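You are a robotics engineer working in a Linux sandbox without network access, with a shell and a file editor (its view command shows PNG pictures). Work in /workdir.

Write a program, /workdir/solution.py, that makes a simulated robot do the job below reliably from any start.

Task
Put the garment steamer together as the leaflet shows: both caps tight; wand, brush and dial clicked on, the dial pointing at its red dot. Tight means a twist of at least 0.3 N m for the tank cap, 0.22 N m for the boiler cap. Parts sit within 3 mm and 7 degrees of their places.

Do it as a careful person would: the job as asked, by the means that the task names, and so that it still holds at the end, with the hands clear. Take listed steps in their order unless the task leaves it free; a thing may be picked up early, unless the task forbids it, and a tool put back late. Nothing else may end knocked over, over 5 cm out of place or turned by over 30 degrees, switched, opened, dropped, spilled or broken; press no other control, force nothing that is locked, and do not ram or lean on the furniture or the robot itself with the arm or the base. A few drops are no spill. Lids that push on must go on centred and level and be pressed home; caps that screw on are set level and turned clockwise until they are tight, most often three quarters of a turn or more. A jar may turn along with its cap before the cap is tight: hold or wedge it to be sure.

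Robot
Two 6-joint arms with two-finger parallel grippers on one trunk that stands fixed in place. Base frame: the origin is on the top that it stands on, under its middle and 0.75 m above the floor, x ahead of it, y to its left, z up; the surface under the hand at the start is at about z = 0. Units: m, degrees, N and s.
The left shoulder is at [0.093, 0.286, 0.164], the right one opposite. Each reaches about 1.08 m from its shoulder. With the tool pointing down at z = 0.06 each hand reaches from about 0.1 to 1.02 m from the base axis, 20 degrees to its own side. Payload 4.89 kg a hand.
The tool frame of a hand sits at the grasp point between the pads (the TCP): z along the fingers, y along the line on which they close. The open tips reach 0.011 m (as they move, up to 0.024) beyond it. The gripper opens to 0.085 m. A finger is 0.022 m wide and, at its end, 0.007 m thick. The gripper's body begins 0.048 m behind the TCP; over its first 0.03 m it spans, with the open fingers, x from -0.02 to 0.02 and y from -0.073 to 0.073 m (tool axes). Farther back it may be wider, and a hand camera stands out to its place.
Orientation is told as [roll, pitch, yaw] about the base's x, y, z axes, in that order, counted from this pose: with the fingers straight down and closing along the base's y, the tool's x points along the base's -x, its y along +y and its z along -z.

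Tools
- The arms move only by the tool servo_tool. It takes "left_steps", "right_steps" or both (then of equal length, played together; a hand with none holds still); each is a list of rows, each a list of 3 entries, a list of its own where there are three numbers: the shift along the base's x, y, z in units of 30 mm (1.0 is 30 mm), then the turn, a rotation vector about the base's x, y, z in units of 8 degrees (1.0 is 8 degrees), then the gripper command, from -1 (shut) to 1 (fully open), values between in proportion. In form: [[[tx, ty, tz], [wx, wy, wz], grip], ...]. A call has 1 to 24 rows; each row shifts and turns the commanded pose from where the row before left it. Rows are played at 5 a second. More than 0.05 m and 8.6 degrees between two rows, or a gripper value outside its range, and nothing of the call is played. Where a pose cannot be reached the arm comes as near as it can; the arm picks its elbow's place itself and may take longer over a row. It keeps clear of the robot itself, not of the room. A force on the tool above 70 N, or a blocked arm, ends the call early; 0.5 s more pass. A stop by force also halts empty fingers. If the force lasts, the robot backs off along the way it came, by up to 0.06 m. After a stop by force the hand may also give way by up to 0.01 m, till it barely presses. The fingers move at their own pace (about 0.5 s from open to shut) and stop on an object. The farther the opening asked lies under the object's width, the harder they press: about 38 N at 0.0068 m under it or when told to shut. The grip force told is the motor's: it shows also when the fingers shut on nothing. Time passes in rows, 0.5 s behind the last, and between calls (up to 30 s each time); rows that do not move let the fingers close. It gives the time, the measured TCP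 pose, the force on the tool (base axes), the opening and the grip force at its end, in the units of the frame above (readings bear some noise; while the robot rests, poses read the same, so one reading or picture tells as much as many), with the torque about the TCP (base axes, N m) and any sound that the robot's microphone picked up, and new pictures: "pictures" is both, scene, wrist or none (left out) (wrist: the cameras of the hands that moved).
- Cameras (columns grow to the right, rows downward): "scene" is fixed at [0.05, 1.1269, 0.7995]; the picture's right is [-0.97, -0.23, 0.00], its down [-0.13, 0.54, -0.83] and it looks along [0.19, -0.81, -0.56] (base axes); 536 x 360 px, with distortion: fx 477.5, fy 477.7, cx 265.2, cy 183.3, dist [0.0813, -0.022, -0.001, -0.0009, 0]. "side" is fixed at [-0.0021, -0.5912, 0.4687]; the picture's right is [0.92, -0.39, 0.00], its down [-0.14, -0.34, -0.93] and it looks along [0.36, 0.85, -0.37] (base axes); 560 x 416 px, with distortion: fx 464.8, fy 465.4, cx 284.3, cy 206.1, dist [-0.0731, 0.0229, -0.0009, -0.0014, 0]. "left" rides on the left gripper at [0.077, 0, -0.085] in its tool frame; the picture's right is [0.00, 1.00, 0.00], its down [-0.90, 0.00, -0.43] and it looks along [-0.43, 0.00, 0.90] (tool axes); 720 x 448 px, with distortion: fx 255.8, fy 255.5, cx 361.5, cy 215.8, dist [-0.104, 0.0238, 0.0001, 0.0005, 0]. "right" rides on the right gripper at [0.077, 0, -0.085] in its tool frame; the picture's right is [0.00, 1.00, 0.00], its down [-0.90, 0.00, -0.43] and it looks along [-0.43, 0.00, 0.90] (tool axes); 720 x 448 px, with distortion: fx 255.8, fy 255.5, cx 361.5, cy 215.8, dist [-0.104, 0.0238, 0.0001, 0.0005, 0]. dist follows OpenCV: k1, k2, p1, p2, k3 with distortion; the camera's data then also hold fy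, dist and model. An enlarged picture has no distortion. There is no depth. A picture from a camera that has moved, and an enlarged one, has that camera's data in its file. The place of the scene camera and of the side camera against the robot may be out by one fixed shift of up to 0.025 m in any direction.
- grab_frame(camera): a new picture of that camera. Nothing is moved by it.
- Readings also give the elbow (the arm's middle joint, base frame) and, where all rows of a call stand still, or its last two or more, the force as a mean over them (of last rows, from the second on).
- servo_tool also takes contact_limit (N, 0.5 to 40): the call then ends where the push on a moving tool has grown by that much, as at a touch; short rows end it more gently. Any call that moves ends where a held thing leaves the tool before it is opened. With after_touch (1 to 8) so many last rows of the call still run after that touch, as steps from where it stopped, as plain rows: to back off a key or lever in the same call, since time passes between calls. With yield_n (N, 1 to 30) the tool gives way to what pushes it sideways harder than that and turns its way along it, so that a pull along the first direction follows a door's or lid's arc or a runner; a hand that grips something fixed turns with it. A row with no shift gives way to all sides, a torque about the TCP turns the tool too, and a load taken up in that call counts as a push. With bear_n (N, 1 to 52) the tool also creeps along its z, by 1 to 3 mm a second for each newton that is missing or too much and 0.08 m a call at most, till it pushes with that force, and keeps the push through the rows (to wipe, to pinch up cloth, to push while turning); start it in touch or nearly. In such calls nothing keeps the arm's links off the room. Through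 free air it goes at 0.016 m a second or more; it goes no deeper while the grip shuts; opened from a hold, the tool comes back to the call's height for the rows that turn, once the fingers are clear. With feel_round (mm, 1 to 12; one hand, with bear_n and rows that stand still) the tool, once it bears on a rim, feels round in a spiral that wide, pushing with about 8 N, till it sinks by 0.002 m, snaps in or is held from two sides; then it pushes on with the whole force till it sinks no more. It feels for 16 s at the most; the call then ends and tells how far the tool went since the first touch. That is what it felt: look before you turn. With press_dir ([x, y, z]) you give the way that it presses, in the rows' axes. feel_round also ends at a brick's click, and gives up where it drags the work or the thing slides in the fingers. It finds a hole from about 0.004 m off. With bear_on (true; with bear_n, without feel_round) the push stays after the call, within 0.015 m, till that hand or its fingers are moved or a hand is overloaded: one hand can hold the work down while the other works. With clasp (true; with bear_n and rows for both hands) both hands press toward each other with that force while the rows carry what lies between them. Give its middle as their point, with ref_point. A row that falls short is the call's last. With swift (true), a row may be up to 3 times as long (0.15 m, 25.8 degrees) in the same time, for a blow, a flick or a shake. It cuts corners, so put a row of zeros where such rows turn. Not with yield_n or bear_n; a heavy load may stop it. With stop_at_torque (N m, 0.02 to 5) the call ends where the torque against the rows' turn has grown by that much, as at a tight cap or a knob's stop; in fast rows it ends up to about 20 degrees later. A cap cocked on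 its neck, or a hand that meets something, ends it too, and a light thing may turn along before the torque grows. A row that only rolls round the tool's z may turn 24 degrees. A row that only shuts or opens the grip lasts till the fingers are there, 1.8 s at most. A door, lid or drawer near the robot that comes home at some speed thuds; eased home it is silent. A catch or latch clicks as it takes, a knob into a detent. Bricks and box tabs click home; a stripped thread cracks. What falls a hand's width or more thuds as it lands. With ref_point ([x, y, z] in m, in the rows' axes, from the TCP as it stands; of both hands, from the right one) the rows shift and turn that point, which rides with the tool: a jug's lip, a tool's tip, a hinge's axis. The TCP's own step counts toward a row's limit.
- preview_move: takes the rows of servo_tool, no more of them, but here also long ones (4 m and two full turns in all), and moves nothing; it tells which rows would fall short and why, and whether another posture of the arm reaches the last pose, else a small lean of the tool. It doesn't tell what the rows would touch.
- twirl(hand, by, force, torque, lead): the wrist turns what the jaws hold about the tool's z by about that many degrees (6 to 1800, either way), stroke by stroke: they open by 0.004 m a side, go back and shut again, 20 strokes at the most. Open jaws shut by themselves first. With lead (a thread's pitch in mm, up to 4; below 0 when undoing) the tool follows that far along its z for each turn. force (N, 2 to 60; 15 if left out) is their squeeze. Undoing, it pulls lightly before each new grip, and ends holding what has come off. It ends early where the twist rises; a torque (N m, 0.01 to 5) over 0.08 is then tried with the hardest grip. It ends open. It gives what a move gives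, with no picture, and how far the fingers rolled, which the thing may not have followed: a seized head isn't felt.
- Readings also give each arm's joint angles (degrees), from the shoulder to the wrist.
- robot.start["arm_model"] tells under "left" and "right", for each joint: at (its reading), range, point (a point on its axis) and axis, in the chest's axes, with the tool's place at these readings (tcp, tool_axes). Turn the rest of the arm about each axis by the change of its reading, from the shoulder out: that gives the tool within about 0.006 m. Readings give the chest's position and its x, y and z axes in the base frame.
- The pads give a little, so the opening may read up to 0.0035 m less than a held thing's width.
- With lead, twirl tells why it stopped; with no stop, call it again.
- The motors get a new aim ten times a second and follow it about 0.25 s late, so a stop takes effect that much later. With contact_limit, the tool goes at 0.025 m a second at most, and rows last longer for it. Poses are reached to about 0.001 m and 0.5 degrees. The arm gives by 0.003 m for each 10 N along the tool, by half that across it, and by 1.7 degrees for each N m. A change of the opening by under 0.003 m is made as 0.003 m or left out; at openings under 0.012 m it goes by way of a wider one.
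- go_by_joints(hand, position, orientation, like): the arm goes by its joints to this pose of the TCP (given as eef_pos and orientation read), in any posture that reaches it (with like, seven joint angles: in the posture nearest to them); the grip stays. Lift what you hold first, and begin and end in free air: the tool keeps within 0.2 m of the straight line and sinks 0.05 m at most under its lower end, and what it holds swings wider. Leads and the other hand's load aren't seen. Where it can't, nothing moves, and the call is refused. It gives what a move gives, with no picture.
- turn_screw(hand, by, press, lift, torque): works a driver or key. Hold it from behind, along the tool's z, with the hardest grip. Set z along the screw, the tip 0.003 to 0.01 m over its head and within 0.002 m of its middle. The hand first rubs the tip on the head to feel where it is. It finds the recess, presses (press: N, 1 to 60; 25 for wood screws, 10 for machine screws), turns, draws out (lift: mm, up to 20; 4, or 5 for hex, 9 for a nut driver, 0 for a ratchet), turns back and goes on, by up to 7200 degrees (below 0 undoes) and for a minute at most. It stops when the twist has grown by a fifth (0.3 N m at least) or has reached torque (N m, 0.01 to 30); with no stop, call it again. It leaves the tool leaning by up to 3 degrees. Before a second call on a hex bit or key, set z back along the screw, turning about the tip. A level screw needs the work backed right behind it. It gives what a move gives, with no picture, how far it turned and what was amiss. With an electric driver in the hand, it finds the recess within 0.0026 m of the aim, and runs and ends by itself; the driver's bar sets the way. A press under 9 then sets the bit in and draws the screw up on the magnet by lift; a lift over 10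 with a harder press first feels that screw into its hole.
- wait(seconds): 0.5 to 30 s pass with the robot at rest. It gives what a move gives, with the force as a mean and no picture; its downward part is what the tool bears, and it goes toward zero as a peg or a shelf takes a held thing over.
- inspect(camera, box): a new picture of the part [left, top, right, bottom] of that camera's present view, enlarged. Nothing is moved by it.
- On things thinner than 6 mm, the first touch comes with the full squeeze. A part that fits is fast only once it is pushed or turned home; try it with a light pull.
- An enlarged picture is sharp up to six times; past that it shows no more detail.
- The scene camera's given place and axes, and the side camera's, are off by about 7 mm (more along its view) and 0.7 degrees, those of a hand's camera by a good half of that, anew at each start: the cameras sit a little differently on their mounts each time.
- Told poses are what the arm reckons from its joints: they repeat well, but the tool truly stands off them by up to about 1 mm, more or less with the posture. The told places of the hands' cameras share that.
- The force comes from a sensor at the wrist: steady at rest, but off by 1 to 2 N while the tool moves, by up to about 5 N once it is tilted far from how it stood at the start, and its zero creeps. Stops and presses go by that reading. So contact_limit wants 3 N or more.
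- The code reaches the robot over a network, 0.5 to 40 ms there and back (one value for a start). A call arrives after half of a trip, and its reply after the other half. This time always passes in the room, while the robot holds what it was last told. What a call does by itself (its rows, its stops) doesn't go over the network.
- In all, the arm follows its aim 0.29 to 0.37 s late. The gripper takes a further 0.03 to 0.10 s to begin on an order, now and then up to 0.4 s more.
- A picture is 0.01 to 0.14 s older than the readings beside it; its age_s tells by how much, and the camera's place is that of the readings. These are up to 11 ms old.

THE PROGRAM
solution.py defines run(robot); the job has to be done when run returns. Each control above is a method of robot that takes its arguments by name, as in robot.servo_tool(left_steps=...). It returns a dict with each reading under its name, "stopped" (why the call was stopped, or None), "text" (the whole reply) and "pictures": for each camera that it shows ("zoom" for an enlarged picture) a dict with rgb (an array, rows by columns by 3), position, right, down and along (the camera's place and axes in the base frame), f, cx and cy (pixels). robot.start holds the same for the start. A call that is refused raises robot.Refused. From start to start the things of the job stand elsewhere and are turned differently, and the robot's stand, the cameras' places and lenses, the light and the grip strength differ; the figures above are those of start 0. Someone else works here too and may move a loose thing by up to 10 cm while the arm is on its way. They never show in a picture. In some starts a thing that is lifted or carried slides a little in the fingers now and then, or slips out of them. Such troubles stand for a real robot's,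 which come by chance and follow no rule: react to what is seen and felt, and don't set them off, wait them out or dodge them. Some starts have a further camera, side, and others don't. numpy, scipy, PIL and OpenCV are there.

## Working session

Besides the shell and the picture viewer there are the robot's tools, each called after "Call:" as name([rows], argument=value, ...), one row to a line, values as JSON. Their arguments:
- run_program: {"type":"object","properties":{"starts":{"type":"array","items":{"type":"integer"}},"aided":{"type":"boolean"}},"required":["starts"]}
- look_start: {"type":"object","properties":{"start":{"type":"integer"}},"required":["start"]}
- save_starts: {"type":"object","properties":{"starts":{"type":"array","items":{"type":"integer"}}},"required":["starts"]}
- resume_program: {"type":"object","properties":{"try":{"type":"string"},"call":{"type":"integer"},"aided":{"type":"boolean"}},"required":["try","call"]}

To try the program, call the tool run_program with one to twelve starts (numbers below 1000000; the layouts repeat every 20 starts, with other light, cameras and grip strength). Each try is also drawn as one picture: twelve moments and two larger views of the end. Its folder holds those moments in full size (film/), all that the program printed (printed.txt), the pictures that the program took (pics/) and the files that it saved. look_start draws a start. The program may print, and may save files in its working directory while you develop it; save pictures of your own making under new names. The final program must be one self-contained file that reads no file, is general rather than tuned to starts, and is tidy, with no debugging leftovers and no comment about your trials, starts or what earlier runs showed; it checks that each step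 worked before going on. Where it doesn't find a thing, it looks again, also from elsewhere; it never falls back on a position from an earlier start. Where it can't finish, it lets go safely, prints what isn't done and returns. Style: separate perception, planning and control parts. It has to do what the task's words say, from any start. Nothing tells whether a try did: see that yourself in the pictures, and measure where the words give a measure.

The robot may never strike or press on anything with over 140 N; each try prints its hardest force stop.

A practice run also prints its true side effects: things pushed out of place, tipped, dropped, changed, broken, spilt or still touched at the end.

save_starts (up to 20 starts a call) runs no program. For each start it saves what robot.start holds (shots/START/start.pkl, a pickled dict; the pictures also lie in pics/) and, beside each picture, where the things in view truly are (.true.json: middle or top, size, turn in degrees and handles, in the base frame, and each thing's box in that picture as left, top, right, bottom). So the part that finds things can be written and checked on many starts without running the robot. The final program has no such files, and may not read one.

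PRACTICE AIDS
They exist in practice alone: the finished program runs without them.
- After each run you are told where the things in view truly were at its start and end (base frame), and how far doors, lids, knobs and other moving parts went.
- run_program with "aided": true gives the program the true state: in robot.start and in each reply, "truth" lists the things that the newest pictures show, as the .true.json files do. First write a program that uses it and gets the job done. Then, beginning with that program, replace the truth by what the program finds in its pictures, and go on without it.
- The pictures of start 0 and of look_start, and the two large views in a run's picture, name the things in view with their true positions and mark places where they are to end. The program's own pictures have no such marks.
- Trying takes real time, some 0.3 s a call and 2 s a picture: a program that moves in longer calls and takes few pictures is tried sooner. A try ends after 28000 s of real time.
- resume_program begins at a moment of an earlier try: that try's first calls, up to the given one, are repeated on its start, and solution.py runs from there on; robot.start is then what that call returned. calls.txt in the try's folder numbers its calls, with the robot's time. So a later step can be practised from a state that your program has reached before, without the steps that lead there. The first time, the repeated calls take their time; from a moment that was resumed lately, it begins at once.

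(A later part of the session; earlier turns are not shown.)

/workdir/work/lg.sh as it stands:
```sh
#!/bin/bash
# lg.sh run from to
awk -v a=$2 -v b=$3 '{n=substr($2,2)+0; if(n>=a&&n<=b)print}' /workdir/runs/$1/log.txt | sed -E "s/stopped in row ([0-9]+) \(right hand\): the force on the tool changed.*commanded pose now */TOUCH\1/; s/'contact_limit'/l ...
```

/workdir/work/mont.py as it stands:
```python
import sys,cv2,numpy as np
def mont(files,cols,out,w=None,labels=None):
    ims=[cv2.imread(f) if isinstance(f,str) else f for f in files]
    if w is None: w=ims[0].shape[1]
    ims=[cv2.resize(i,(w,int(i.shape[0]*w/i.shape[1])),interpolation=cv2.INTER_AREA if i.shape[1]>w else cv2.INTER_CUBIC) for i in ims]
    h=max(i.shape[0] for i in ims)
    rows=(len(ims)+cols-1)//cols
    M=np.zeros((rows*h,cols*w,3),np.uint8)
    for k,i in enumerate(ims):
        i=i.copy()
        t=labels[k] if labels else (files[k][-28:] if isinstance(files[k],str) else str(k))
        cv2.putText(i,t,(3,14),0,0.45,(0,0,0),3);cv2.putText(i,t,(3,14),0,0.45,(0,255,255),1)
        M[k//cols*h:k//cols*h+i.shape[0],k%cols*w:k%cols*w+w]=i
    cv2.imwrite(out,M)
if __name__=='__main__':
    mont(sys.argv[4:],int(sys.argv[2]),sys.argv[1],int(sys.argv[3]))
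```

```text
truly, at the end (base frame, m): steamer base middle [0.311, 0.165, 0.036], turned -172.0 degrees; limescale trap middle [0.301, 0.141, 0.06], turned -102.0 degrees; seal ring middle [0.277, -0.056, 0.009], turned -29.0 degrees; water tank middle [0.415, 0.3, 0.045], turned -90.0 degrees; filter cartridge middle [0.33, 0.326, 0.039], turned -90.0 degrees; boiler cap middle [0.29, -0.128, 0.022], turned 1.0 degrees; steam dial middle [0.211, 0.282, 0.012], turned -140.0 degrees; tank cap middle [0.285, 0.28, 0.02], turned -90.0 degrees; steam wand middle [0.423, -0.102, 0.072], turned -89.0 degrees; fabric brush middle [0.359, -0.103, 0.013], turned -89.0 degrees; wand tray middle [0.324, -0.104, 0.011], turned -89.0 degrees; bagged black top middle [0.307, -0.334, 0.014], turned -92.0 degrees; bagged grey top middle [0.279, -0.341, 0.033], turned -91.0 degrees; bagged light blue top middle [0.279, -0.372, 0.048], turned -88.0 degrees; bagged rainbow top middle [0.335, -0.412, 0.065], turned -93.0 degrees; front flap middle [0.579, 0.165, 0.127], turned to 0.0 degrees (shut 0.0, open 90.0)
truly, parts that move: front flap turns from 0 (shut) to 90 (open) degrees: 0 at the start, 0 to 0 on the way, 0 at the end; front flap turns from 0 (shut) to 90 (open) degrees: 0 at the start, 0 to 0 on the way, 0 at the end; front flap turns from 0 (shut) to 90 (open) degrees: 0 at the start, 0 to 0 on the way, 0 at the end; front flap turns from 0 (shut) to 90 (open) degrees: 0 at the start, 0 to 0 on the way, 0 at the end; front flap turns from 0 (shut) to 90 (open) degrees: 0 at the start, 0 to 0 on the way, 0 at the end; front flap turns from 0 (shut) to 90 (open) degrees: 0 at the start, 0 to 0 on the way, 0 at the end; front flap turns from 0 (shut) to 90 (open)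 degrees: 0 at the start, 0 to 0 on the way, 0 at the end; front flap turns from 0 (shut) to 90 (open) degrees: 0 at the start, 0 to 0 on the way, 0 at the end
113s #67 seal ring: it is stuck fast where it lies
133s #84 seal ring: it is stuck fast where it lies
153s #101 seal ring: it is stuck fast where it lies
174s #118 seal ring: it is stuck fast where it lies
192s #135 seal ring: it is stuck fast where it lies
212s #152 seal ring: it is stuck fast where it lies
214s #153 Stopped: gave up on the seal ring
215s #154 Not done: seal ring, boiler cap, dial, water tank, filter, tank cap, wand, brush

start 159: the program ran to its end; ended at 491 s after 264 calls; force stops 0; side effects: none; picture: runs/065_start159/film.png
truly, at the start (base frame, m): steamer base middle [0.317, 0.107, 0.036], turned 154.0 degrees; limescale trap middle [0.245, 0.328, 0.032], turned -90.0 degrees; seal ring middle [0.223, -0.084, 0.008], turned -87.0 degrees; water tank middle [0.415, 0.3, 0.045], turned -90.0 degrees; filter cartridge middle [0.33, 0.326, 0.039], turned -90.0 degrees; boiler cap middle [0.295, -0.081, 0.022], turned -87.0 degrees; steam dial middle [0.211, 0.282, 0.012], turned -140.0 degrees; tank cap middle [0.285, 0.28, 0.02], turned -90.0 degrees; steam wand middle [0.431, -0.074, 0.072], turned -87.0 degrees; fabric brush middle [0.363, -0.077, 0.013], turned -87.0 degrees; front flap middle [0.57, 0.533, 0.295], turned to 0.0 degrees (shut 0.0, open 90.0); front flap middle [0.575, 0.523, 0.379], turned to 0.0 degrees (shut 0.0, open 90.0); front flap middle [0.572, 0.537, 0.211], turned to 0.0 degrees (shut 0.0, open 90.0); front flap middle [0.569, 0.506, 0.462], turned to 0.0 degrees (shut 0.0, open 90.0); front flap middle [0.578, 0.54,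 0.127], turned to 0.0 degrees (shut 0.0, open 90.0); steamer leaflet middle [0.69, 0.108, 0.3], turned -90.0 degrees
truly, at the end (base frame, m): steamer base middle [0.316, 0.106, 0.036], turned 153.0 degrees; limescale trap middle [0.294, 0.093, 0.06], turned -107.0 degrees; water tank middle [0.369, 0.079, 0.091], turned 154.0 degrees; filter cartridge middle [0.369, 0.079, 0.112], turned -106.0 degrees; boiler cap middle [0.293, 0.093, 0.075], turned -70.0 degrees; steam dial middle [0.289, 0.153, 0.059], turned 152.0 degrees; tank cap middle [0.369, 0.079, 0.137], turned -149.0 degrees; steam wand middle [0.24, 0.12, 0.118], turned 152.0 degrees; fabric brush middle [0.242, 0.124, 0.18], turned 152.0 degrees; tank tray middle [0.325, 0.3, 0.012], turned -90.0 degrees; wand tray middle [0.331, -0.079, 0.011], turned -87.0 degrees; front flap middle [0.579, 0.165, 0.127], turned to 0.0 degrees (shut 0.0, open 90.0); front flap middle [0.573, 0.166, 0.043], turned to 0.0 degrees (shut 0.0, open 90.0); steamer leaflet middle [0.69, 0.108, 0.3], turned -90.0 degrees
truly, parts that move: front flap turns from 0 (shut) to 90 (open) degrees: 0 at the start, 0 to 0 on the way, 0 at the end; front flap turns from 0 (shut) to 90 (open) degrees: 0 at the start, 0 to 0 on the way, 0 at the end; front flap turns from 0 (shut) to 90 (open) degrees: 0 at the start, 0 to 0 on the way, 0 at the end; front flap turns from 0 (shut) to 90 (open) degrees: 0 at the start, 0 to 0 on the way, 0 at the end; front flap turns from 0 (shut) to 90 (open) degrees: 0 at the start, 0 to 0 on the way, 0 at the end; front flap turns from 0 (shut) to 90 (open) degrees: 0 at the start, 0 to 0 on the way, 0 at the end; front flap turns from 0 (shut) to 90 (open) degrees: 0 at the start, 0 to 0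 on the way, 0 at the end; front flap turns from 0 (shut) to 90 (open) degrees: 0 at the start, 0 to 0 on the way, 0 at the end
491s #264 The steamer is put together.

start 160: the program ran to its end; ended at 512 s after 264 calls; force stops 0; side effects: none; picture: runs/065_start160/film.png
truly, at the start (base frame, m): steamer base middle [0.32, 0.087, 0.036], turned 159.0 degrees; limescale trap middle [0.245, 0.328, 0.032], turned -90.0 degrees; seal ring middle [0.219, -0.068, 0.008], turned -91.0 degrees; water tank middle [0.415, 0.3, 0.045], turned -90.0 degrees; filter cartridge middle [0.33, 0.326, 0.039], turned -90.0 degrees; boiler cap middle [0.287, -0.051, 0.022], turned 80.0 degrees; steam dial middle [0.211, 0.282, 0.012], turned -140.0 degrees; tank cap middle [0.285, 0.28, 0.02], turned -90.0 degrees; steam wand middle [0.427, -0.07, 0.072], turned -91.0 degrees; fabric brush middle [0.359, -0.069, 0.013], turned -91.0 degrees; front flap middle [0.57, 0.533, 0.295], turned to 0.0 degrees (shut 0.0, open 90.0); front flap middle [0.575, 0.523, 0.379], turned to 0.0 degrees (shut 0.0, open 90.0); front flap middle [0.572, 0.537, 0.211], turned to 0.0 degrees (shut 0.0, open 90.0); steamer leaflet middle [0.69, 0.108, 0.3], turned -90.0 degrees; front flap middle [0.569, 0.506, 0.462], turned to 0.0 degrees (shut 0.0, open 90.0); dust flap middle [0.73, -0.003, 0.132], turned to 0.0 degrees (shut 0.0, open 60.0)
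truly, at the end (base frame, m): steamer base middle [0.32, 0.084, 0.036], turned 155.0 degrees; limescale trap middle [0.298, 0.069, 0.06], turned -105.0 degrees; seal ring middle [0.299, 0.07, 0.054], turned -106.0 degrees; water tank middle [0.375, 0.059, 0.091], turned 156.0 degrees; filter cartridge middle [0.373, 0.06, 0.112], turned -95.0 degrees; boiler cap middle [0.298, 0.07, 0.075], turned 67.0 degrees; steam dial middle [0.292, 0.131, 0.059], turned 155.0 degrees; tank cap middle [0.375, 0.059, 0.137], turned -155.0 degrees; steam wand middle [0.244, 0.096, 0.118], turned 156.0 degrees; fabric brush middle [0.245, 0.1, 0.18], turned 155.0 degrees; wand tray middle [0.327, -0.069, 0.011], turned -91.0 degrees; tank tray middle [0.325, 0.3, 0.012], turned -90.0 degrees; front flap middle [0.579, 0.165, 0.127], turned to 0.0 degrees (shut 0.0, open 90.0); front flap middle [0.573, 0.166, 0.043], turned to 0.0 degrees (shut 0.0, open 90.0); steamer leaflet middle [0.69, 0.108, 0.3], turned -90.0 degrees
truly, parts that move: front flap turns from 0 (shut) to 90 (open) degrees: 0 at the start, 0 to 0 on the way, 0 at the end; front flap turns from 0 (shut) to 90 (open) degrees: 0 at the start, 0 to 0 on the way, 0 at the end; front flap turns from 0 (shut) to 90 (open) degrees: 0 at the start, 0 to 0 on the way, 0 at the end; front flap turns from 0 (shut) to 90 (open) degrees: 0 at the start, 0 to 0 on the way, 0 at the end; dust flap turns from 0 (shut) to 60 (open) degrees: 0 at the start, 0 to 0 on the way, 0 at the end; front flap turns from 0 (shut) to 90 (open) degrees: 0 at the start, 0 to 0 on the way, 0 at the end; front flap turns from 0 (shut) to 90 (open) degrees: 0 at the start, 0 to 0 on the way, 0 at the end; front flap turns from 0 (shut) to 90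 (open) degrees: 0 at the start, 0 to 0 on the way, 0 at the end
512s #264 The steamer is put together.

start 161: the program ran to its end; ended at 654 s after 346 calls; force stops 0; side effects: none; picture: runs/065_start161/film.png
truly, at the start (base frame, m): steamer base middle [0.322, 0.104, 0.036], turned 71.0 degrees; limescale trap middle [0.245, 0.328, 0.032], turned -90.0 degrees; seal ring middle [0.221, -0.084, 0.008], turned -92.0 degrees; water tank middle [0.415, 0.3, 0.045], turned -90.0 degrees; filter cartridge middle [0.33, 0.326, 0.039], turned -90.0 degrees; boiler cap middle [0.293, -0.086, 0.022], turned -92.0 degrees; steam dial middle [0.211, 0.282, 0.012], turned -140.0 degrees; tank cap middle [0.285, 0.28, 0.02], turned -90.0 degrees; steam wand middle [0.429, -0.09, 0.072], turned -92.0 degrees; fabric brush middle [0.361, -0.088, 0.013], turned -92.0 degrees; steamer leaflet middle [0.69, 0.108, 0.3], turned -90.0 degrees; front flap middle [0.575, 0.523, 0.379], turned to 0.0 degrees (shut 0.0, open 90.0); front flap middle [0.57, 0.533, 0.295], turned to 0.0 degrees (shut 0.0, open 90.0); front flap middle [0.569, 0.506, 0.462], turned to 0.0 degrees (shut 0.0, open 90.0); dust flap middle [0.73, -0.003, 0.132], turned to 0.0 degrees (shut 0.0, open 60.0); front flap middle [0.572, 0.537, 0.211], turned to 0.0 degrees (shut 0.0, open 90.0)
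truly, at the end (base frame, m): steamer base middle [0.324, 0.101, 0.036], turned 63.0 degrees; limescale trap middle [0.311, 0.123, 0.06], turned -106.0 degrees; seal ring middle [0.311, 0.123, 0.054], turned -47.0 degrees; water tank middle [0.297, 0.048, 0.091], turned 64.0 degrees; filter cartridge middle [0.297, 0.049, 0.112], turned -105.0 degrees; boiler cap middle [0.311, 0.124, 0.075], turned -46.0 degrees; steam dial middle [0.372, 0.128, 0.059], turned 64.0 degrees; tank cap middle [0.297, 0.048, 0.137], turned 39.0 degrees; steam wand middle [0.338, 0.177, 0.118], turned 63.0 degrees; fabric brush middle [0.342, 0.175, 0.18], turned 63.0 degrees; front flap middle [0.579, 0.165, 0.127], turned to 0.0 degrees (shut 0.0, open 90.0); tank tray middle [0.325, 0.3, 0.012], turned -90.0 degrees; front flap middle [0.573, 0.166, 0.043], turned to 0.0 degrees (shut 0.0, open 90.0); steamer leaflet middle [0.69, 0.108, 0.3], turned -90.0 degrees; wand tray middle [0.329, -0.087, 0.011], turned -92.0 degrees; mailer box lid middle [0.728, 0.164, 0.166], turned to -0.0 degrees (shut 0.0, open 112.0)
truly, parts that move: front flap turns from 0 (shut) to 90 (open) degrees: 0 at the start, 0 to 0 on the way, 0 at the end; front flap turns from 0 (shut) to 90 (open) degrees: 0 at the start, 0 to 0 on the way, 0 at the end; front flap turns from 0 (shut) to 90 (open) degrees: 0 at the start, 0 to 0 on the way, 0 at the end; dust flap turns from 0 (shut) to 60 (open) degrees: 0 at the start, 0 to 0 on the way, 0 at the end; front flap turns from 0 (shut) to 90 (open) degrees: 0 at the start, 0 to 0 on the way, 0 at the end; front flap turns from 0 (shut) to 90 (open) degrees: 0 at the start, 0 to 0 on the way, 0 at the end; front flap turns from 0 (shut) to 90 (open) degrees: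 0 at the start, 0 to 0 on the way, 0 at the end; front flap turns from 0 (shut) to 90 (open) degrees: 0 at the start, 0 to 0 on the way, 0 at the end
448s #226 wand: it has slid too far in the fingers
536s #282 brush: stopped in row 6 (right hand): the held thing left the tool; the commanded pose is now the measured one
654s #346 The steamer is put together.

start 162: the program ran to its end; ended at 495 s after 263 calls; force stops 0; side effects: none; picture: runs/065_start162/film.png
truly, at the start (base frame, m): steamer base middle [0.294, 0.108, 0.036], turned -108.0 degrees; limescale trap middle [0.245, 0.328, 0.032], turned -90.0 degrees; seal ring middle [0.217, -0.1, 0.008], turned -90.0 degrees; water tank middle [0.415, 0.3, 0.045], turned -90.0 degrees; filter cartridge middle [0.33, 0.326, 0.039], turned -90.0 degrees; boiler cap middle [0.289, -0.1, 0.022], turned -90.0 degrees; steam dial middle [0.211, 0.282, 0.012], turned -140.0 degrees; tank cap middle [0.285, 0.28, 0.02], turned -90.0 degrees; steam wand middle [0.425, -0.1, 0.072], turned -90.0 degrees; fabric brush middle [0.357, -0.1, 0.013], turned -90.0 degrees; steamer leaflet middle [0.69, 0.108, 0.3], turned -90.0 degrees; front flap middle [0.575, 0.523, 0.379], turned to 0.0 degrees (shut 0.0, open 90.0); front flap middle [0.57, 0.533, 0.295], turned to 0.0 degrees (shut 0.0, open 90.0); front flap middle [0.569, 0.506, 0.462], turned to 0.0 degrees (shut 0.0, open 90.0); dust flap middle [0.73, -0.003, 0.132], turned to 0.0 degrees (shut 0.0, open 60.0); front flap middle [0.572, 0.537, 0.211], turned to 0.0 degrees (shut 0.0, open 90.0)
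truly, at the end (base frame, m): steamer base middle [0.293, 0.107, 0.036], turned -110.0 degrees; limescale trap middle [0.31, 0.087, 0.06], turned -110.0 degrees; seal ring middle [0.309, 0.087, 0.054], turned -70.0 degrees; water tank middle [0.313, 0.164, 0.091], turned -109.0 degrees; filter cartridge middle [0.313, 0.164, 0.112], turned -101.0 degrees; boiler cap middle [0.309, 0.087, 0.075], turned -37.0 degrees; steam dial middle [0.25, 0.075, 0.059], turned -110.0 degrees; tank cap middle [0.313, 0.164, 0.137], turned -142.0 degrees; steam wand middle [0.289, 0.03, 0.118], turned -110.0 degrees; fabric brush middle [0.285, 0.032, 0.18], turned -110.0 degrees; wand tray middle [0.325, -0.1, 0.011], turned -90.0 degrees; front flap middle [0.579, 0.165, 0.127], turned to 0.0 degrees (shut 0.0, open 90.0); tank tray middle [0.325, 0.3, 0.012], turned -90.0 degrees; front flap middle [0.573, 0.166, 0.043], turned to 0.0 degrees (shut 0.0, open 90.0); steamer leaflet middle [0.69, 0.108, 0.3], turned -90.0 degrees; bagged grey top middle [0.279, -0.341, 0.033], turned -91.0 degrees
truly, parts that move: front flap turns from 0 (shut) to 90 (open) degrees: 0 at the start, 0 to 0 on the way, 0 at the end; front flap turns from 0 (shut) to 90 (open) degrees: 0 at the start, 0 to 0 on the way, 0 at the end; front flap turns from 0 (shut) to 90 (open) degrees: 0 at the start, 0 to 0 on the way, 0 at the end; dust flap turns from 0 (shut) to 60 (open) degrees: 0 at the start, 0 to 0 on the way, 0 at the end; front flap turns from 0 (shut) to 90 (open) degrees: 0 at the start, 0 to 0 on the way, 0 at the end; front flap turns from 0 (shut) to 90 (open) degrees: 0 at the start, 0 to 0 on the way, 0 at the end; front flap turns from 0 (shut) to 90 (open) degrees: 0 at the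 start, 0 to 0 on the way, 0 at the end; front flap turns from 0 (shut) to 90 (open) degrees: 0 at the start, 0 to 0 on the way, 0 at the end
495s #263 The steamer is put together.

start 163: the program ran to its end; ended at 502 s after 262 calls; force stops 0; side effects: none; picture: runs/065_start163/film.png
truly, at the start (base frame, m): steamer base middle [0.204, 0.108, 0.036], turned 23.0 degrees; limescale trap middle [0.245, 0.328, 0.032], turned -90.0 degrees; seal ring middle [0.224, -0.094, 0.008], turned -176.0 degrees; water tank middle [0.415, 0.3, 0.045], turned -90.0 degrees; filter cartridge middle [0.33, 0.326, 0.039], turned -90.0 degrees; boiler cap middle [0.291, -0.053, 0.022], turned -17.0 degrees; steam dial middle [0.211, 0.282, 0.012], turned -140.0 degrees; tank cap middle [0.285, 0.28, 0.02], turned -90.0 degrees; steam wand middle [0.433, -0.088, 0.072], turned -94.0 degrees; fabric brush middle [0.364, -0.083, 0.013], turned -94.0 degrees; front flap middle [0.575, 0.523, 0.379], turned to 0.0 degrees (shut 0.0, open 90.0); front flap middle [0.57, 0.533, 0.295], turned to 0.0 degrees (shut 0.0, open 90.0); front flap middle [0.569, 0.506, 0.462], turned to 0.0 degrees (shut 0.0, open 90.0); front flap middle [0.572, 0.537, 0.211], turned to 0.0 degrees (shut 0.0, open 90.0); mailer box lid middle [0.718, 0.533, 0.334], turned to -0.0 degrees (shut 0.0, open 112.0); mailer box middle [0.723, 0.521, 0.377], turned -91.0 degrees
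truly, at the end (base frame, m): steamer base middle [0.204, 0.109, 0.036], turned 20.0 degrees; limescale trap middle [0.209, 0.134, 0.06], turned -100.0 degrees; seal ring middle [0.209, 0.135, 0.054], turned -135.0 degrees; water tank middle [0.148, 0.088, 0.091], turned 21.0 degrees; filter cartridge middle [0.147, 0.088, 0.112], turned -88.0 degrees; boiler cap middle [0.209, 0.134, 0.075], turned 64.0 degrees; steam dial middle [0.256, 0.096, 0.059], turned 20.0 degrees; tank cap middle [0.148, 0.088, 0.137], turned 57.0 degrees; steam wand middle [0.266, 0.155, 0.118], turned 21.0 degrees; fabric brush middle [0.267, 0.151, 0.18], turned 21.0 degrees; tank tray middle [0.325, 0.3, 0.012], turned -90.0 degrees; front flap middle [0.579, 0.165, 0.127], turned to 0.0 degrees (shut 0.0, open 90.0); wand tray middle [0.333, -0.081, 0.011], turned -94.0 degrees; front flap middle [0.573, 0.166, 0.043], turned to 0.0 degrees (shut 0.0, open 90.0); steamer leaflet middle [0.69, 0.108, 0.3], turned -90.0 degrees; bagged navy top middle [0.317, 0.527, 0.032], turned -88.0 degrees
truly, parts that move: front flap turns from 0 (shut) to 90 (open) degrees: 0 at the start, 0 to 0 on the way, 0 at the end; front flap turns from 0 (shut) to 90 (open) degrees: 0 at the start, 0 to 0 on the way, 0 at the end; front flap turns from 0 (shut) to 90 (open) degrees: 0 at the start, 0 to 0 on the way, 0 at the end; front flap turns from 0 (shut) to 90 (open) degrees: 0 at the start, 0 to 0 on the way, 0 at the end; mailer box lid turns from 0 (shut) to 112 (open) degrees: -0 at the start, -0 to -0 on the way, -0 at the end; front flap turns from 0 (shut) to 90 (open) degrees: 0 at the start, 0 to 0 on the way, 0 at the end; front flap turns from 0 (shut) to 90 (open) degrees: 0 at the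 start, 0 to 0 on the way, 0 at the end; front flap turns from 0 (shut) to 90 (open) degrees: 0 at the start, 0 to 0 on the way, 0 at the end
502s #262 The steamer is put together.

start 164: the program ran to its end; ended at 502 s after 261 calls; force stops 0; side effects: none; picture: runs/065_start164/film.png
truly, at the start (base frame, m): steamer base middle [0.304, 0.106, 0.036], turned -64.0 degrees; limescale trap middle [0.245, 0.328, 0.032], turned -90.0 degrees; seal ring middle [0.225, -0.083, 0.008], turned -89.0 degrees; water tank middle [0.415, 0.3, 0.045], turned -90.0 degrees; filter cartridge middle [0.33, 0.326, 0.039], turned -90.0 degrees; boiler cap middle [0.297, -0.082, 0.022], turned -89.0 degrees; steam dial middle [0.211, 0.282, 0.012], turned -140.0 degrees; tank cap middle [0.285, 0.28, 0.02], turned -90.0 degrees; steam wand middle [0.433, -0.081, 0.072], turned -89.0 degrees; fabric brush middle [0.364, -0.081, 0.013], turned -89.0 degrees; front flap middle [0.57, 0.533, 0.295], turned to 0.0 degrees (shut 0.0, open 90.0); front flap middle [0.575, 0.523, 0.379], turned to 0.0 degrees (shut 0.0, open 90.0); front flap middle [0.572, 0.537, 0.211], turned to 0.0 degrees (shut 0.0, open 90.0); front flap middle [0.569, 0.506, 0.462], turned to 0.0 degrees (shut 0.0, open 90.0); steamer leaflet middle [0.69, 0.108, 0.3], turned -90.0 degrees; front flap middle [0.578, 0.54, 0.127], turned to 0.0 degrees (shut 0.0, open 90.0)
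truly, at the end (base frame, m): steamer base middle [0.296, 0.101, 0.036], turned -73.0 degrees; limescale trap middle [0.32, 0.093, 0.06], turned -97.0 degrees; seal ring middle [0.321, 0.094, 0.054], turned -113.0 degrees; water tank middle [0.279, 0.158, 0.091], turned -72.0 degrees; filter cartridge middle [0.279, 0.159, 0.112], turned -107.0 degrees; boiler cap middle [0.322, 0.094, 0.075], turned -52.0 degrees; steam dial middle [0.281, 0.049, 0.059], turned -73.0 degrees; tank cap middle [0.279, 0.158, 0.137], turned -137.0 degrees; steam wand middle [0.339, 0.036, 0.118], turned -73.0 degrees; fabric brush middle [0.335, 0.035, 0.18], turned -73.0 degrees; wand tray middle [0.333, -0.082, 0.011], turned -89.0 degrees; front flap middle [0.579, 0.165, 0.127], turned to 0.0 degrees (shut 0.0, open 90.0); steamer leaflet middle [0.69, 0.108, 0.3], turned -90.0 degrees; front flap middle [0.573, 0.166, 0.043], turned to 0.0 degrees (shut 0.0, open 90.0); tank tray middle [0.325, 0.3, 0.012], turned -90.0 degrees; dust flap middle [0.73, -0.003, 0.132], turned to 0.0 degrees (shut 0.0, open 60.0)
truly, parts that move: front flap turns from 0 (shut) to 90 (open) degrees: 0 at the start, 0 to 0 on the way, 0 at the end; front flap turns from 0 (shut) to 90 (open) degrees: 0 at the start, 0 to 0 on the way, 0 at the end; front flap turns from 0 (shut) to 90 (open) degrees: 0 at the start, 0 to 0 on the way, 0 at the end; front flap turns from 0 (shut) to 90 (open) degrees: 0 at the start, 0 to 0 on the way, 0 at the end; front flap turns from 0 (shut) to 90 (open) degrees: 0 at the start, 0 to 0 on the way, 0 at the end; front flap turns from 0 (shut) to 90 (open) degrees: 0 at the start, 0 to 0 on the way, 0 at the end; front flap turns from 0 (shut) to 90 (open) degrees: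 0 at the start, 0 to 0 on the way, 0 at the end; front flap turns from 0 (shut) to 90 (open) degrees: 0 at the start, 0 to 0 on the way, 0 at the end
502s #261 The steamer is put together.

start 165: the program ran to its end; ended at 820 s after 449 calls; force stops 0; side effects: none; picture: runs/065_start165/film.png
truly, at the start (base frame, m): steamer base middle [0.242, 0.126, 0.036], turned -179.0 degrees; limescale trap middle [0.245, 0.328, 0.032], turned -90.0 degrees; seal ring middle [0.227, -0.088, 0.008], turned -93.0 degrees; water tank middle [0.415, 0.3, 0.045], turned -90.0 degrees; filter cartridge middle [0.33, 0.326, 0.039], turned -90.0 degrees; boiler cap middle [0.298, -0.075, 0.022], turned -93.0 degrees; steam dial middle [0.211, 0.282, 0.012], turned -140.0 degrees; tank cap middle [0.285, 0.28, 0.02], turned -90.0 degrees; steam wand middle [0.434, -0.097, 0.072], turned -93.0 degrees; fabric brush middle [0.366, -0.094, 0.013], turned -93.0 degrees; front flap middle [0.57, 0.533, 0.295], turned to 0.0 degrees (shut 0.0, open 90.0); front flap middle [0.572, 0.537, 0.211], turned to 0.0 degrees (shut 0.0, open 90.0); front flap middle [0.575, 0.523, 0.379], turned to 0.0 degrees (shut 0.0, open 90.0); steamer leaflet middle [0.698, 0.104, 0.3], turned -90.0 degrees; front flap middle [0.578, 0.54, 0.127], turned to 0.0 degrees (shut 0.0, open 90.0); front flap middle [0.569, 0.506, 0.462], turned to 0.0 degrees (shut 0.0, open 90.0)
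truly, at the end (base frame, m): steamer base middle [0.241, 0.124, 0.036], turned 179.0 degrees; limescale trap middle [0.227, 0.103, 0.06], turned -101.0 degrees; seal ring middle [0.227, 0.102, 0.054], turned -88.0 degrees; water tank middle [0.301, 0.124, 0.091], turned -180.0 degrees; filter cartridge middle [0.301, 0.124, 0.112], turned -96.0 degrees; boiler cap middle [0.227, 0.103, 0.075], turned -31.0 degrees; steam dial middle [0.197, 0.155, 0.059], turned 179.0 degrees; tank cap middle [0.301, 0.124, 0.137], turned -136.0 degrees; steam wand middle [0.167, 0.103, 0.118], turned 179.0 degrees; fabric brush middle [0.167, 0.108, 0.18], turned 179.0 degrees; tank tray middle [0.325, 0.3, 0.012], turned -90.0 degrees; wand tray middle [0.335, -0.092, 0.011], turned -93.0 degrees
truly, parts that move: front flap turns from 0 (shut) to 90 (open) degrees: 0 at the start, 0 to 0 on the way, 0 at the end; front flap turns from 0 (shut) to 90 (open) degrees: 0 at the start, 0 to 0 on the way, 0 at the end; front flap turns from 0 (shut) to 90 (open) degrees: 0 at the start, 0 to 0 on the way, 0 at the end; front flap turns from 0 (shut) to 90 (open) degrees: 0 at the start, 0 to 0 on the way, 0 at the end; front flap turns from 0 (shut) to 90 (open) degrees: 0 at the start, 0 to 0 on the way, 0 at the end; front flap turns from 0 (shut) to 90 (open) degrees: 0 at the start, 0 to 0 on the way, 0 at the end; front flap turns from 0 (shut) to 90 (open) degrees: 0 at the start, 0 to 0 on the way, 0 at the end; front flap turns from 0 (shut) to 90 (open) degrees: 0 at the start, 0 to 0 on the way, 0 at the end
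472s #249 brush: stopped in row 7 (right hand): the held thing left the tool; the commanded pose is now the measured one
627s #332 brush: stopped in row 7 (right hand): the held thing left the tool; the commanded pose is now the measured one
820s #449 The steamer is put together.

start 166: the program ran to its end; ended at 556 s after 279 calls; force stops 0; side effects: none; picture: runs/065_start166/film.png
truly, at the start (base frame, m): steamer base middle [0.306, 0.1, 0.036], turned -57.0 degrees; limescale trap middle [0.245, 0.328, 0.032], turned -90.0 degrees; seal ring middle [0.217, -0.1, 0.008], turned -90.0 degrees; water tank middle [0.415, 0.3, 0.045], turned -90.0 degrees; filter cartridge middle [0.33, 0.326, 0.039], turned -90.0 degrees; boiler cap middle [0.289, -0.1, 0.022], turned -90.0 degrees; steam dial middle [0.211, 0.282, 0.012], turned -140.0 degrees; tank cap middle [0.285, 0.28, 0.02], turned -90.0 degrees; steam wand middle [0.425, -0.1, 0.072], turned -90.0 degrees; fabric brush middle [0.357, -0.1, 0.013], turned -90.0 degrees; front flap middle [0.575, 0.523, 0.379], turned to 0.0 degrees (shut 0.0, open 90.0); front flap middle [0.57, 0.533, 0.295], turned to 0.0 degrees (shut 0.0, open 90.0); front flap middle [0.569, 0.506, 0.462], turned to 0.0 degrees (shut 0.0, open 90.0); steamer leaflet middle [0.69, 0.108, 0.3], turned -90.0 degrees; front flap middle [0.572, 0.537, 0.211], turned to 0.0 degrees (shut 0.0, open 90.0); front flap middle [0.569, 0.498, 0.546], turned to 0.0 degrees (shut 0.0, open 90.0)
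truly, at the end (base frame, m): steamer base middle [0.306, 0.1, 0.036], turned -59.0 degrees; limescale trap middle [0.333, 0.1, 0.06], turned -108.0 degrees; seal ring middle [0.332, 0.099, 0.054], turned -129.0 degrees; water tank middle [0.275, 0.151, 0.091], turned -58.0 degrees; filter cartridge middle [0.274, 0.151, 0.112], turned -97.0 degrees; boiler cap middle [0.332, 0.099, 0.075], turned -68.0 degrees; steam dial middle [0.304, 0.046, 0.059], turned -59.0 degrees; tank cap middle [0.275, 0.151, 0.137], turned -133.0 degrees; steam wand middle [0.363, 0.048, 0.118], turned -59.0 degrees; fabric brush middle [0.36, 0.046, 0.18], turned -59.0 degrees; front flap middle [0.579, 0.165, 0.127], turned to 0.0 degrees (shut 0.0, open 90.0); wand tray middle [0.325, -0.1, 0.011], turned -90.0 degrees; steamer leaflet middle [0.69, 0.108, 0.3], turned -90.0 degrees; front flap middle [0.573, 0.166, 0.043], turned to 0.0 degrees (shut 0.0, open 90.0); tank tray middle [0.325, 0.3, 0.012], turned -90.0 degrees; mailer box lid middle [0.728, 0.164, 0.166], turned to -0.0 degrees (shut 0.0, open 112.0)
truly, parts that move: front flap turns from 0 (shut) to 90 (open) degrees: 0 at the start, 0 to 0 on the way, 0 at the end; front flap turns from 0 (shut) to 90 (open) degrees: 0 at the start, 0 to 0 on the way, 0 at the end; front flap turns from 0 (shut) to 90 (open) degrees: 0 at the start, 0 to 0 on the way, 0 at the end; front flap turns from 0 (shut) to 90 (open) degrees: 0 at the start, 0 to 0 on the way, 0 at the end; front flap turns from 0 (shut) to 90 (open) degrees: 0 at the start, 0 to 0 on the way, 0 at the end; front flap turns from 0 (shut) to 90 (open) degrees: 0 at the start, 0 to 0 on the way, 0 at the end; front flap turns from 0 (shut) to 90 (open)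 degrees: 0 at the start, 0 to 0 on the way, 0 at the end; mailer box lid turns from 0 (shut) to 112 (open) degrees: -0 at the start, -0 to -0 on the way, -0 at the end
556s #279 The steamer is put together.
```

```bash
cd /workdir; ls -d runs/*start18 runs/*start38 runs/*start118 runs/*start138 runs/*start78 2>/dev/null; work/lg.sh 065_start158 52 70 170; ls runs/065_start158/*.jpg | head -20
```

```text
runs/014_start38
runs/018_start38
runs/019_start38
runs/020_start38
runs/027_start38
runs/028_start38
runs/034_start118
runs/035_start118
runs/044_start138
runs/055_start138
 96.8 #52 . servo 2 [238.2,-11.5,68.1] [0.1,0.2,135.0] F [-0.6,0.3,0.2] Tz 0.01 gap 24.9 0.0 
 96.8 #53 confirm seal ring True (278.2 -52.2 4.0 yaw -0.0 tilt 0.0) [0.85] o10 
 98.2 #54 . servo 1 [238.2,-11.5,68.2] [0.1,0.2,135.0] F [-0.5,0.5,0.2] Tz 0.02 gap 53.6 0.0 
 101.3 #55 . servo 12 [278.8,-51.9,67.8] [0.2,0.2,45.0] F [-0.6,0.7,0.2] Tz 0.0 gap 53.6 0.0 
 102.1 #56 . servo 1 [278.0,-52.5,48.5] [0.2,0.3,45.1] F [-0.7,0.4,0.9] Tz 0.01 gap 53.6 0.1 
 102.1 #57 confirm seal ring True (278.2 -52.1 4.6 yaw 0.0 tilt 0.0) [0.78,0.67] o11 
 104.0 #58 . servo 4 {lim: 6} [278.2,-52.3,30.3] [0.2,0.2,45.1] F [-0.4,0.6,0.4] Tz 0.01 gap 53.6 0.1 
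 105.0 #59 . servo 1 [278.2,-52.4,30.3] [0.2,0.2,45.1] F [-0.6,0.5,0.4] Tz 0.02 gap 47.6 0.2 
 106.0 #60 . servo 1 [278.2,-52.4,30.2] [0.2,0.2,45.1] F [-0.4,0.6,0.8] Tz 0.02 gap 41.5 0.0 
 107.1 #61 . servo 1 [278.2,-52.4,30.2] [0.2,0.2,45.3] F [-0.9,0.1,0.6] Tz -0.37 gap 40.3 15.0 
 108.2 #62 . servo 1 [278.2,-52.3,30.2] [0.1,0.2,45.0] F [-1.7,-0.9,1.2] Tz -0.51 gap 40.3 37.4 
 109.0 #63 . servo 1 [278.3,-52.4,30.1] [0.2,0.3,44.8] F [-1.9,0.2,4.2] Tz -0.73 gap 40.3 37.6 
 109.8 #64 . servo 1 [278.0,-52.7,35.5] [0.5,0.4,44.6] F [0.1,1.1,-2.6] Tz 0.25 gap 40.3 36.9 
 110.7 #65 . servo 1 [278.4,-52.6,30.3] [0.2,0.4,44.1] F [-1.3,0.2,0.2] Tz -0.26 gap 40.9 37.6 
 111.7 #66 . servo 1 [278.4,-52.6,30.2] [0.1,0.4,45.1] F [-0.4,-0.1,0.4] Tz 0.01 gap 52.8 0.0 
 112.8 #67 . servo 2 [278.0,-52.7,51.1] [0.1,0.3,45.1] F [-0.6,0.8,0.6] Tz 0.0 gap 52.8 0.0 
 112.8 #67 >>> seal ring: it is stuck fast where it lies
 115.2 #68 . servo 9 {lim: 10} [278.4,-52.6,90.6] [0.1,0.4,45.0] F [-0.7,0.2,0.3] Tz -0.01 gap 52.8 0.0 
 118.2 #69 . servo 10 [249.8,-2.7,90.3] [0.0,0.1,119.9] F [-0.5,0.1,0.2] Tz 0.01 gap 52.8 0.1 
 119.0 #70 . servo 1 [249.9,-2.5,67.5] [0.1,0.1,119.8] F [-0.5,0.3,1.0] Tz 0.02 gap 52.8 0.0 
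runs/065_start158/o002_limescale_trap.jpg
runs/065_start158/o003_limescale_trap.jpg
runs/065_start158/o004_held_limescale_trap.jpg
runs/065_start158/o005_host.jpg
runs/065_start158/o006_held_limescale_trap.jpg
runs/065_start158/o007_host.jpg
runs/065_start158/o008_host.jpg
runs/065_start158/o009_limescale_trap.jpg
runs/065_start158/o010_seal_ring.jpg
runs/065_start158/o011_seal_ring.jpg
runs/065_start158/o012_seal_ring.jpg
runs/065_start158/o013_seal_ring.jpg
runs/065_start158/o014_seal_ring.jpg
runs/065_start158/o015_seal_ring.jpg
runs/065_start158/o016_seal_ring.jpg
runs/065_start158/o017_seal_ring.jpg
runs/065_start158/o018_seal_ring.jpg
runs/065_start158/o019_seal_ring.jpg
runs/065_start158/o020_seal_ring.jpg
runs/065_start158/o021_seal_ring.jpg
```

```bash
cd /workdir/work; R=../runs/065_start158; python3 mont.py /tmp/m.png 2 760 $R/o010*.jpg $R/o011*.jpg $R/o012*.jpg $R/o013*.jpg $R/o018*.jpg $R/o021*.jpg; for r in 018_start38 019_start38 020_start38 027_start38 028_start38 035_start118 044_start138 055_start138; do echo == $r; tail -4 ../runs/$r/printed.txt | cut -c1-200; done; ls -t e1*.py | head; head -60 e13.py
```

```text
== 018_start38
117s #87 seal ring: stopped in row 1 (right hand): the held thing left the tool; the commanded pose is now the measured one
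151s #115 seal ring: it is not seen in the fingers
153s #117 Stopped: gave up on the seal ring
154s #118 Not done: seal ring, boiler cap, dial, water tank, filter, tank cap, wand, brush
== 019_start38
46 [279.1 -50.8  30.6] 46.1 ['right_ft_force: [0.3, -0.8, 2.3]', 'right_wrist_torque: [0.06, 0.04, 0.01]', 'right_gripper_force: 0.9']
40 [279.1 -50.9  31.5] 40.5 ['right_ft_force: [-1.1, -1.4, 6.3]', 'right_wrist_torque: [0.11, -0.01, -0.01]', 'right_gripper_force: 2.1']
31 [279.2 -51.1  31.6] 40.8 ['right_ft_force: [-2.3, 1.1, 6.3]', 'right_wrist_torque: [0.1, 0.04, -0.37]', 'right_gripper_force: 33.7']
up4 [279.6 -51.2  33. ] 40.8 ['right_ft_force: [0.3, -1.1, -1.4]', 'right_wrist_torque: [-0.03, 0.06, -0.3]', 'right_gripper_force: 32.8']
== 020_start38
up [281.2 -50.7  26. ] [-0.6, -0.4, 1.0] 42.0 33.6 F [3.3, -1.5, 11.3] T [-0.22, 0.1, 0.54]  []
up [279.9 -51.   26.3] [-0.4, -0.3, 1.1] 42.0 33.3 F [1.2, -0.7, 2.1] T [0.03, 0.05, 0.62]  []
up [278.9 -50.8  28.9] [-0.3, -0.2, -0.2] 42.0 32.1 F [0.7, -0.9, -0.4] T [0.34, 0.04, 0.39]  []
up [278.7 -51.4  31.9] [-0.3, -0.2, -0.2] 41.7 31.4 F [-0.2, -1.5, -0.4] T [-0.07, 0.06, -0.53]  []
== 027_start38
    ~~~~~~~~~^^^^^^^^^^^^^^^^^^^^^^^^^^^^^^^^^^
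  File "solution.py", line 1231, in move
    raise Trouble(self.stopped)
<run_path>.Trouble: stopped in row 1 (right hand): the held thing left the tool; the commanded pose is now the measured one
== 028_start38
shut 16 [278.5 -39.6  30.4] [0.3, 0.8, 0.1] 21.9 21.5 F [-0.6, -0.1, 1.1] T [-0.02, 0.16, 0.19]  []
shut 5 [278.9 -39.4  30.2] [0.4, 0.4, 0.0] 22.4 35.2 F [-1.7, 0.0, 1.4] T [-0.06, 0.12, 0.29]  []
wait [278.9 -39.4  30.3] [0.4, 0.5, 0.0] 21.9 34.7 F [-1.8, -0.7, 2.7] T [-0.02, 0.21, 0.28]  []
up [278.8 -39.7  47.5] [0.4, 0.4, -0.4] 27.5 0.1 F [0.6, -0.3, -0.4] T [0.04, 0.11, 0.01]  []
== 035_start118
rock -2 [279.8 -58.3  26.7] [3.2, -0.3, 0.8] 42.1 11.9 F [-2.4, -18.1, 45.4] T [-1.42, 0.03, 0.46]  []
rock -2 [280.1 -56.6  26.3] [1.5, -0.3, 0.4] 42.1 12.7 F [-4.2, -15.7, 48.7] T [-1.1, 0.23, 0.23]  []
rock 8 [280.3 -59.4  27.8] [5.1, -0.2, 0.8] 37.7 0.0 F [-1.2, -0.8, 4.4] T [0.07, 0.07, 0.14] stopped in row 5 (right hand): the held thing left the tool; the comma []
up [279.9 -60.2  46.5] [5.1, -0.3, 0.6] 36.9 0.1 F [0.4, 0.1, -0.2] T [-0.02, 0.06, -0.01]  []
== 044_start138
178s #135 seal ring: it is stuck fast where it lies
199s #152 seal ring: it is stuck fast where it lies
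201s #153 Stopped: gave up on the seal ring
202s #154 Not done: seal ring, boiler cap, dial, water tank, filter, tank cap, wand, brush
== 055_start138
    ~~~~~~~~~^^^^^^^^^^^^^^^^^^^^^^^^^^^^^^^^^^
  File "solution.py", line 1362, in move
    raise Trouble("the arm fell short of its aim")
<run_path>.Trouble: the arm fell short of its aim
e13.py
e13_head.py
e12.py
e11.py
e10.py
e1.py
def run(robot):
    arm,say,pic=setup(robot)
    cx,cy=.2793,-.051
    arm.set_opening(48*MM)
    goal=shift(cx,cy,.0045)@DOWN@shift(z=-tip_reach(.042))
    arm.move(raised(goal,.03));arm.move(raised(goal,.012),10*MM);pic()
    arm.probe(raised(goal,-.001),4,2*MM);say('touch');pic()
    arm.set_opening(43*MM);say('43')
    arm.set_opening(0);say('shut');pic()
    def rock(a,n,bear):
        ref=arm.pose[:3,2]*tip_reach(.042)-np.array([0,.024,0])
        arm._play([np.r_[0,0,0,a/n,0,0]]*n,bear_n=bear,ref_point=ref.tolist());say('rock %.1f'%a);pic()
    for a in (0,1.5,1.5,1.5,1.5,1.5,1.5,1.5):
        rock(a,8,45)
        if arm.stopped: break
    arm.set_opening(53*MM)
    arm.lift(.02);say('up');pic()
    arm.move(shift(cx-.05,cy,.06)@DOWN);robot.inspect(camera='right',box=[220,80,500,300])
```

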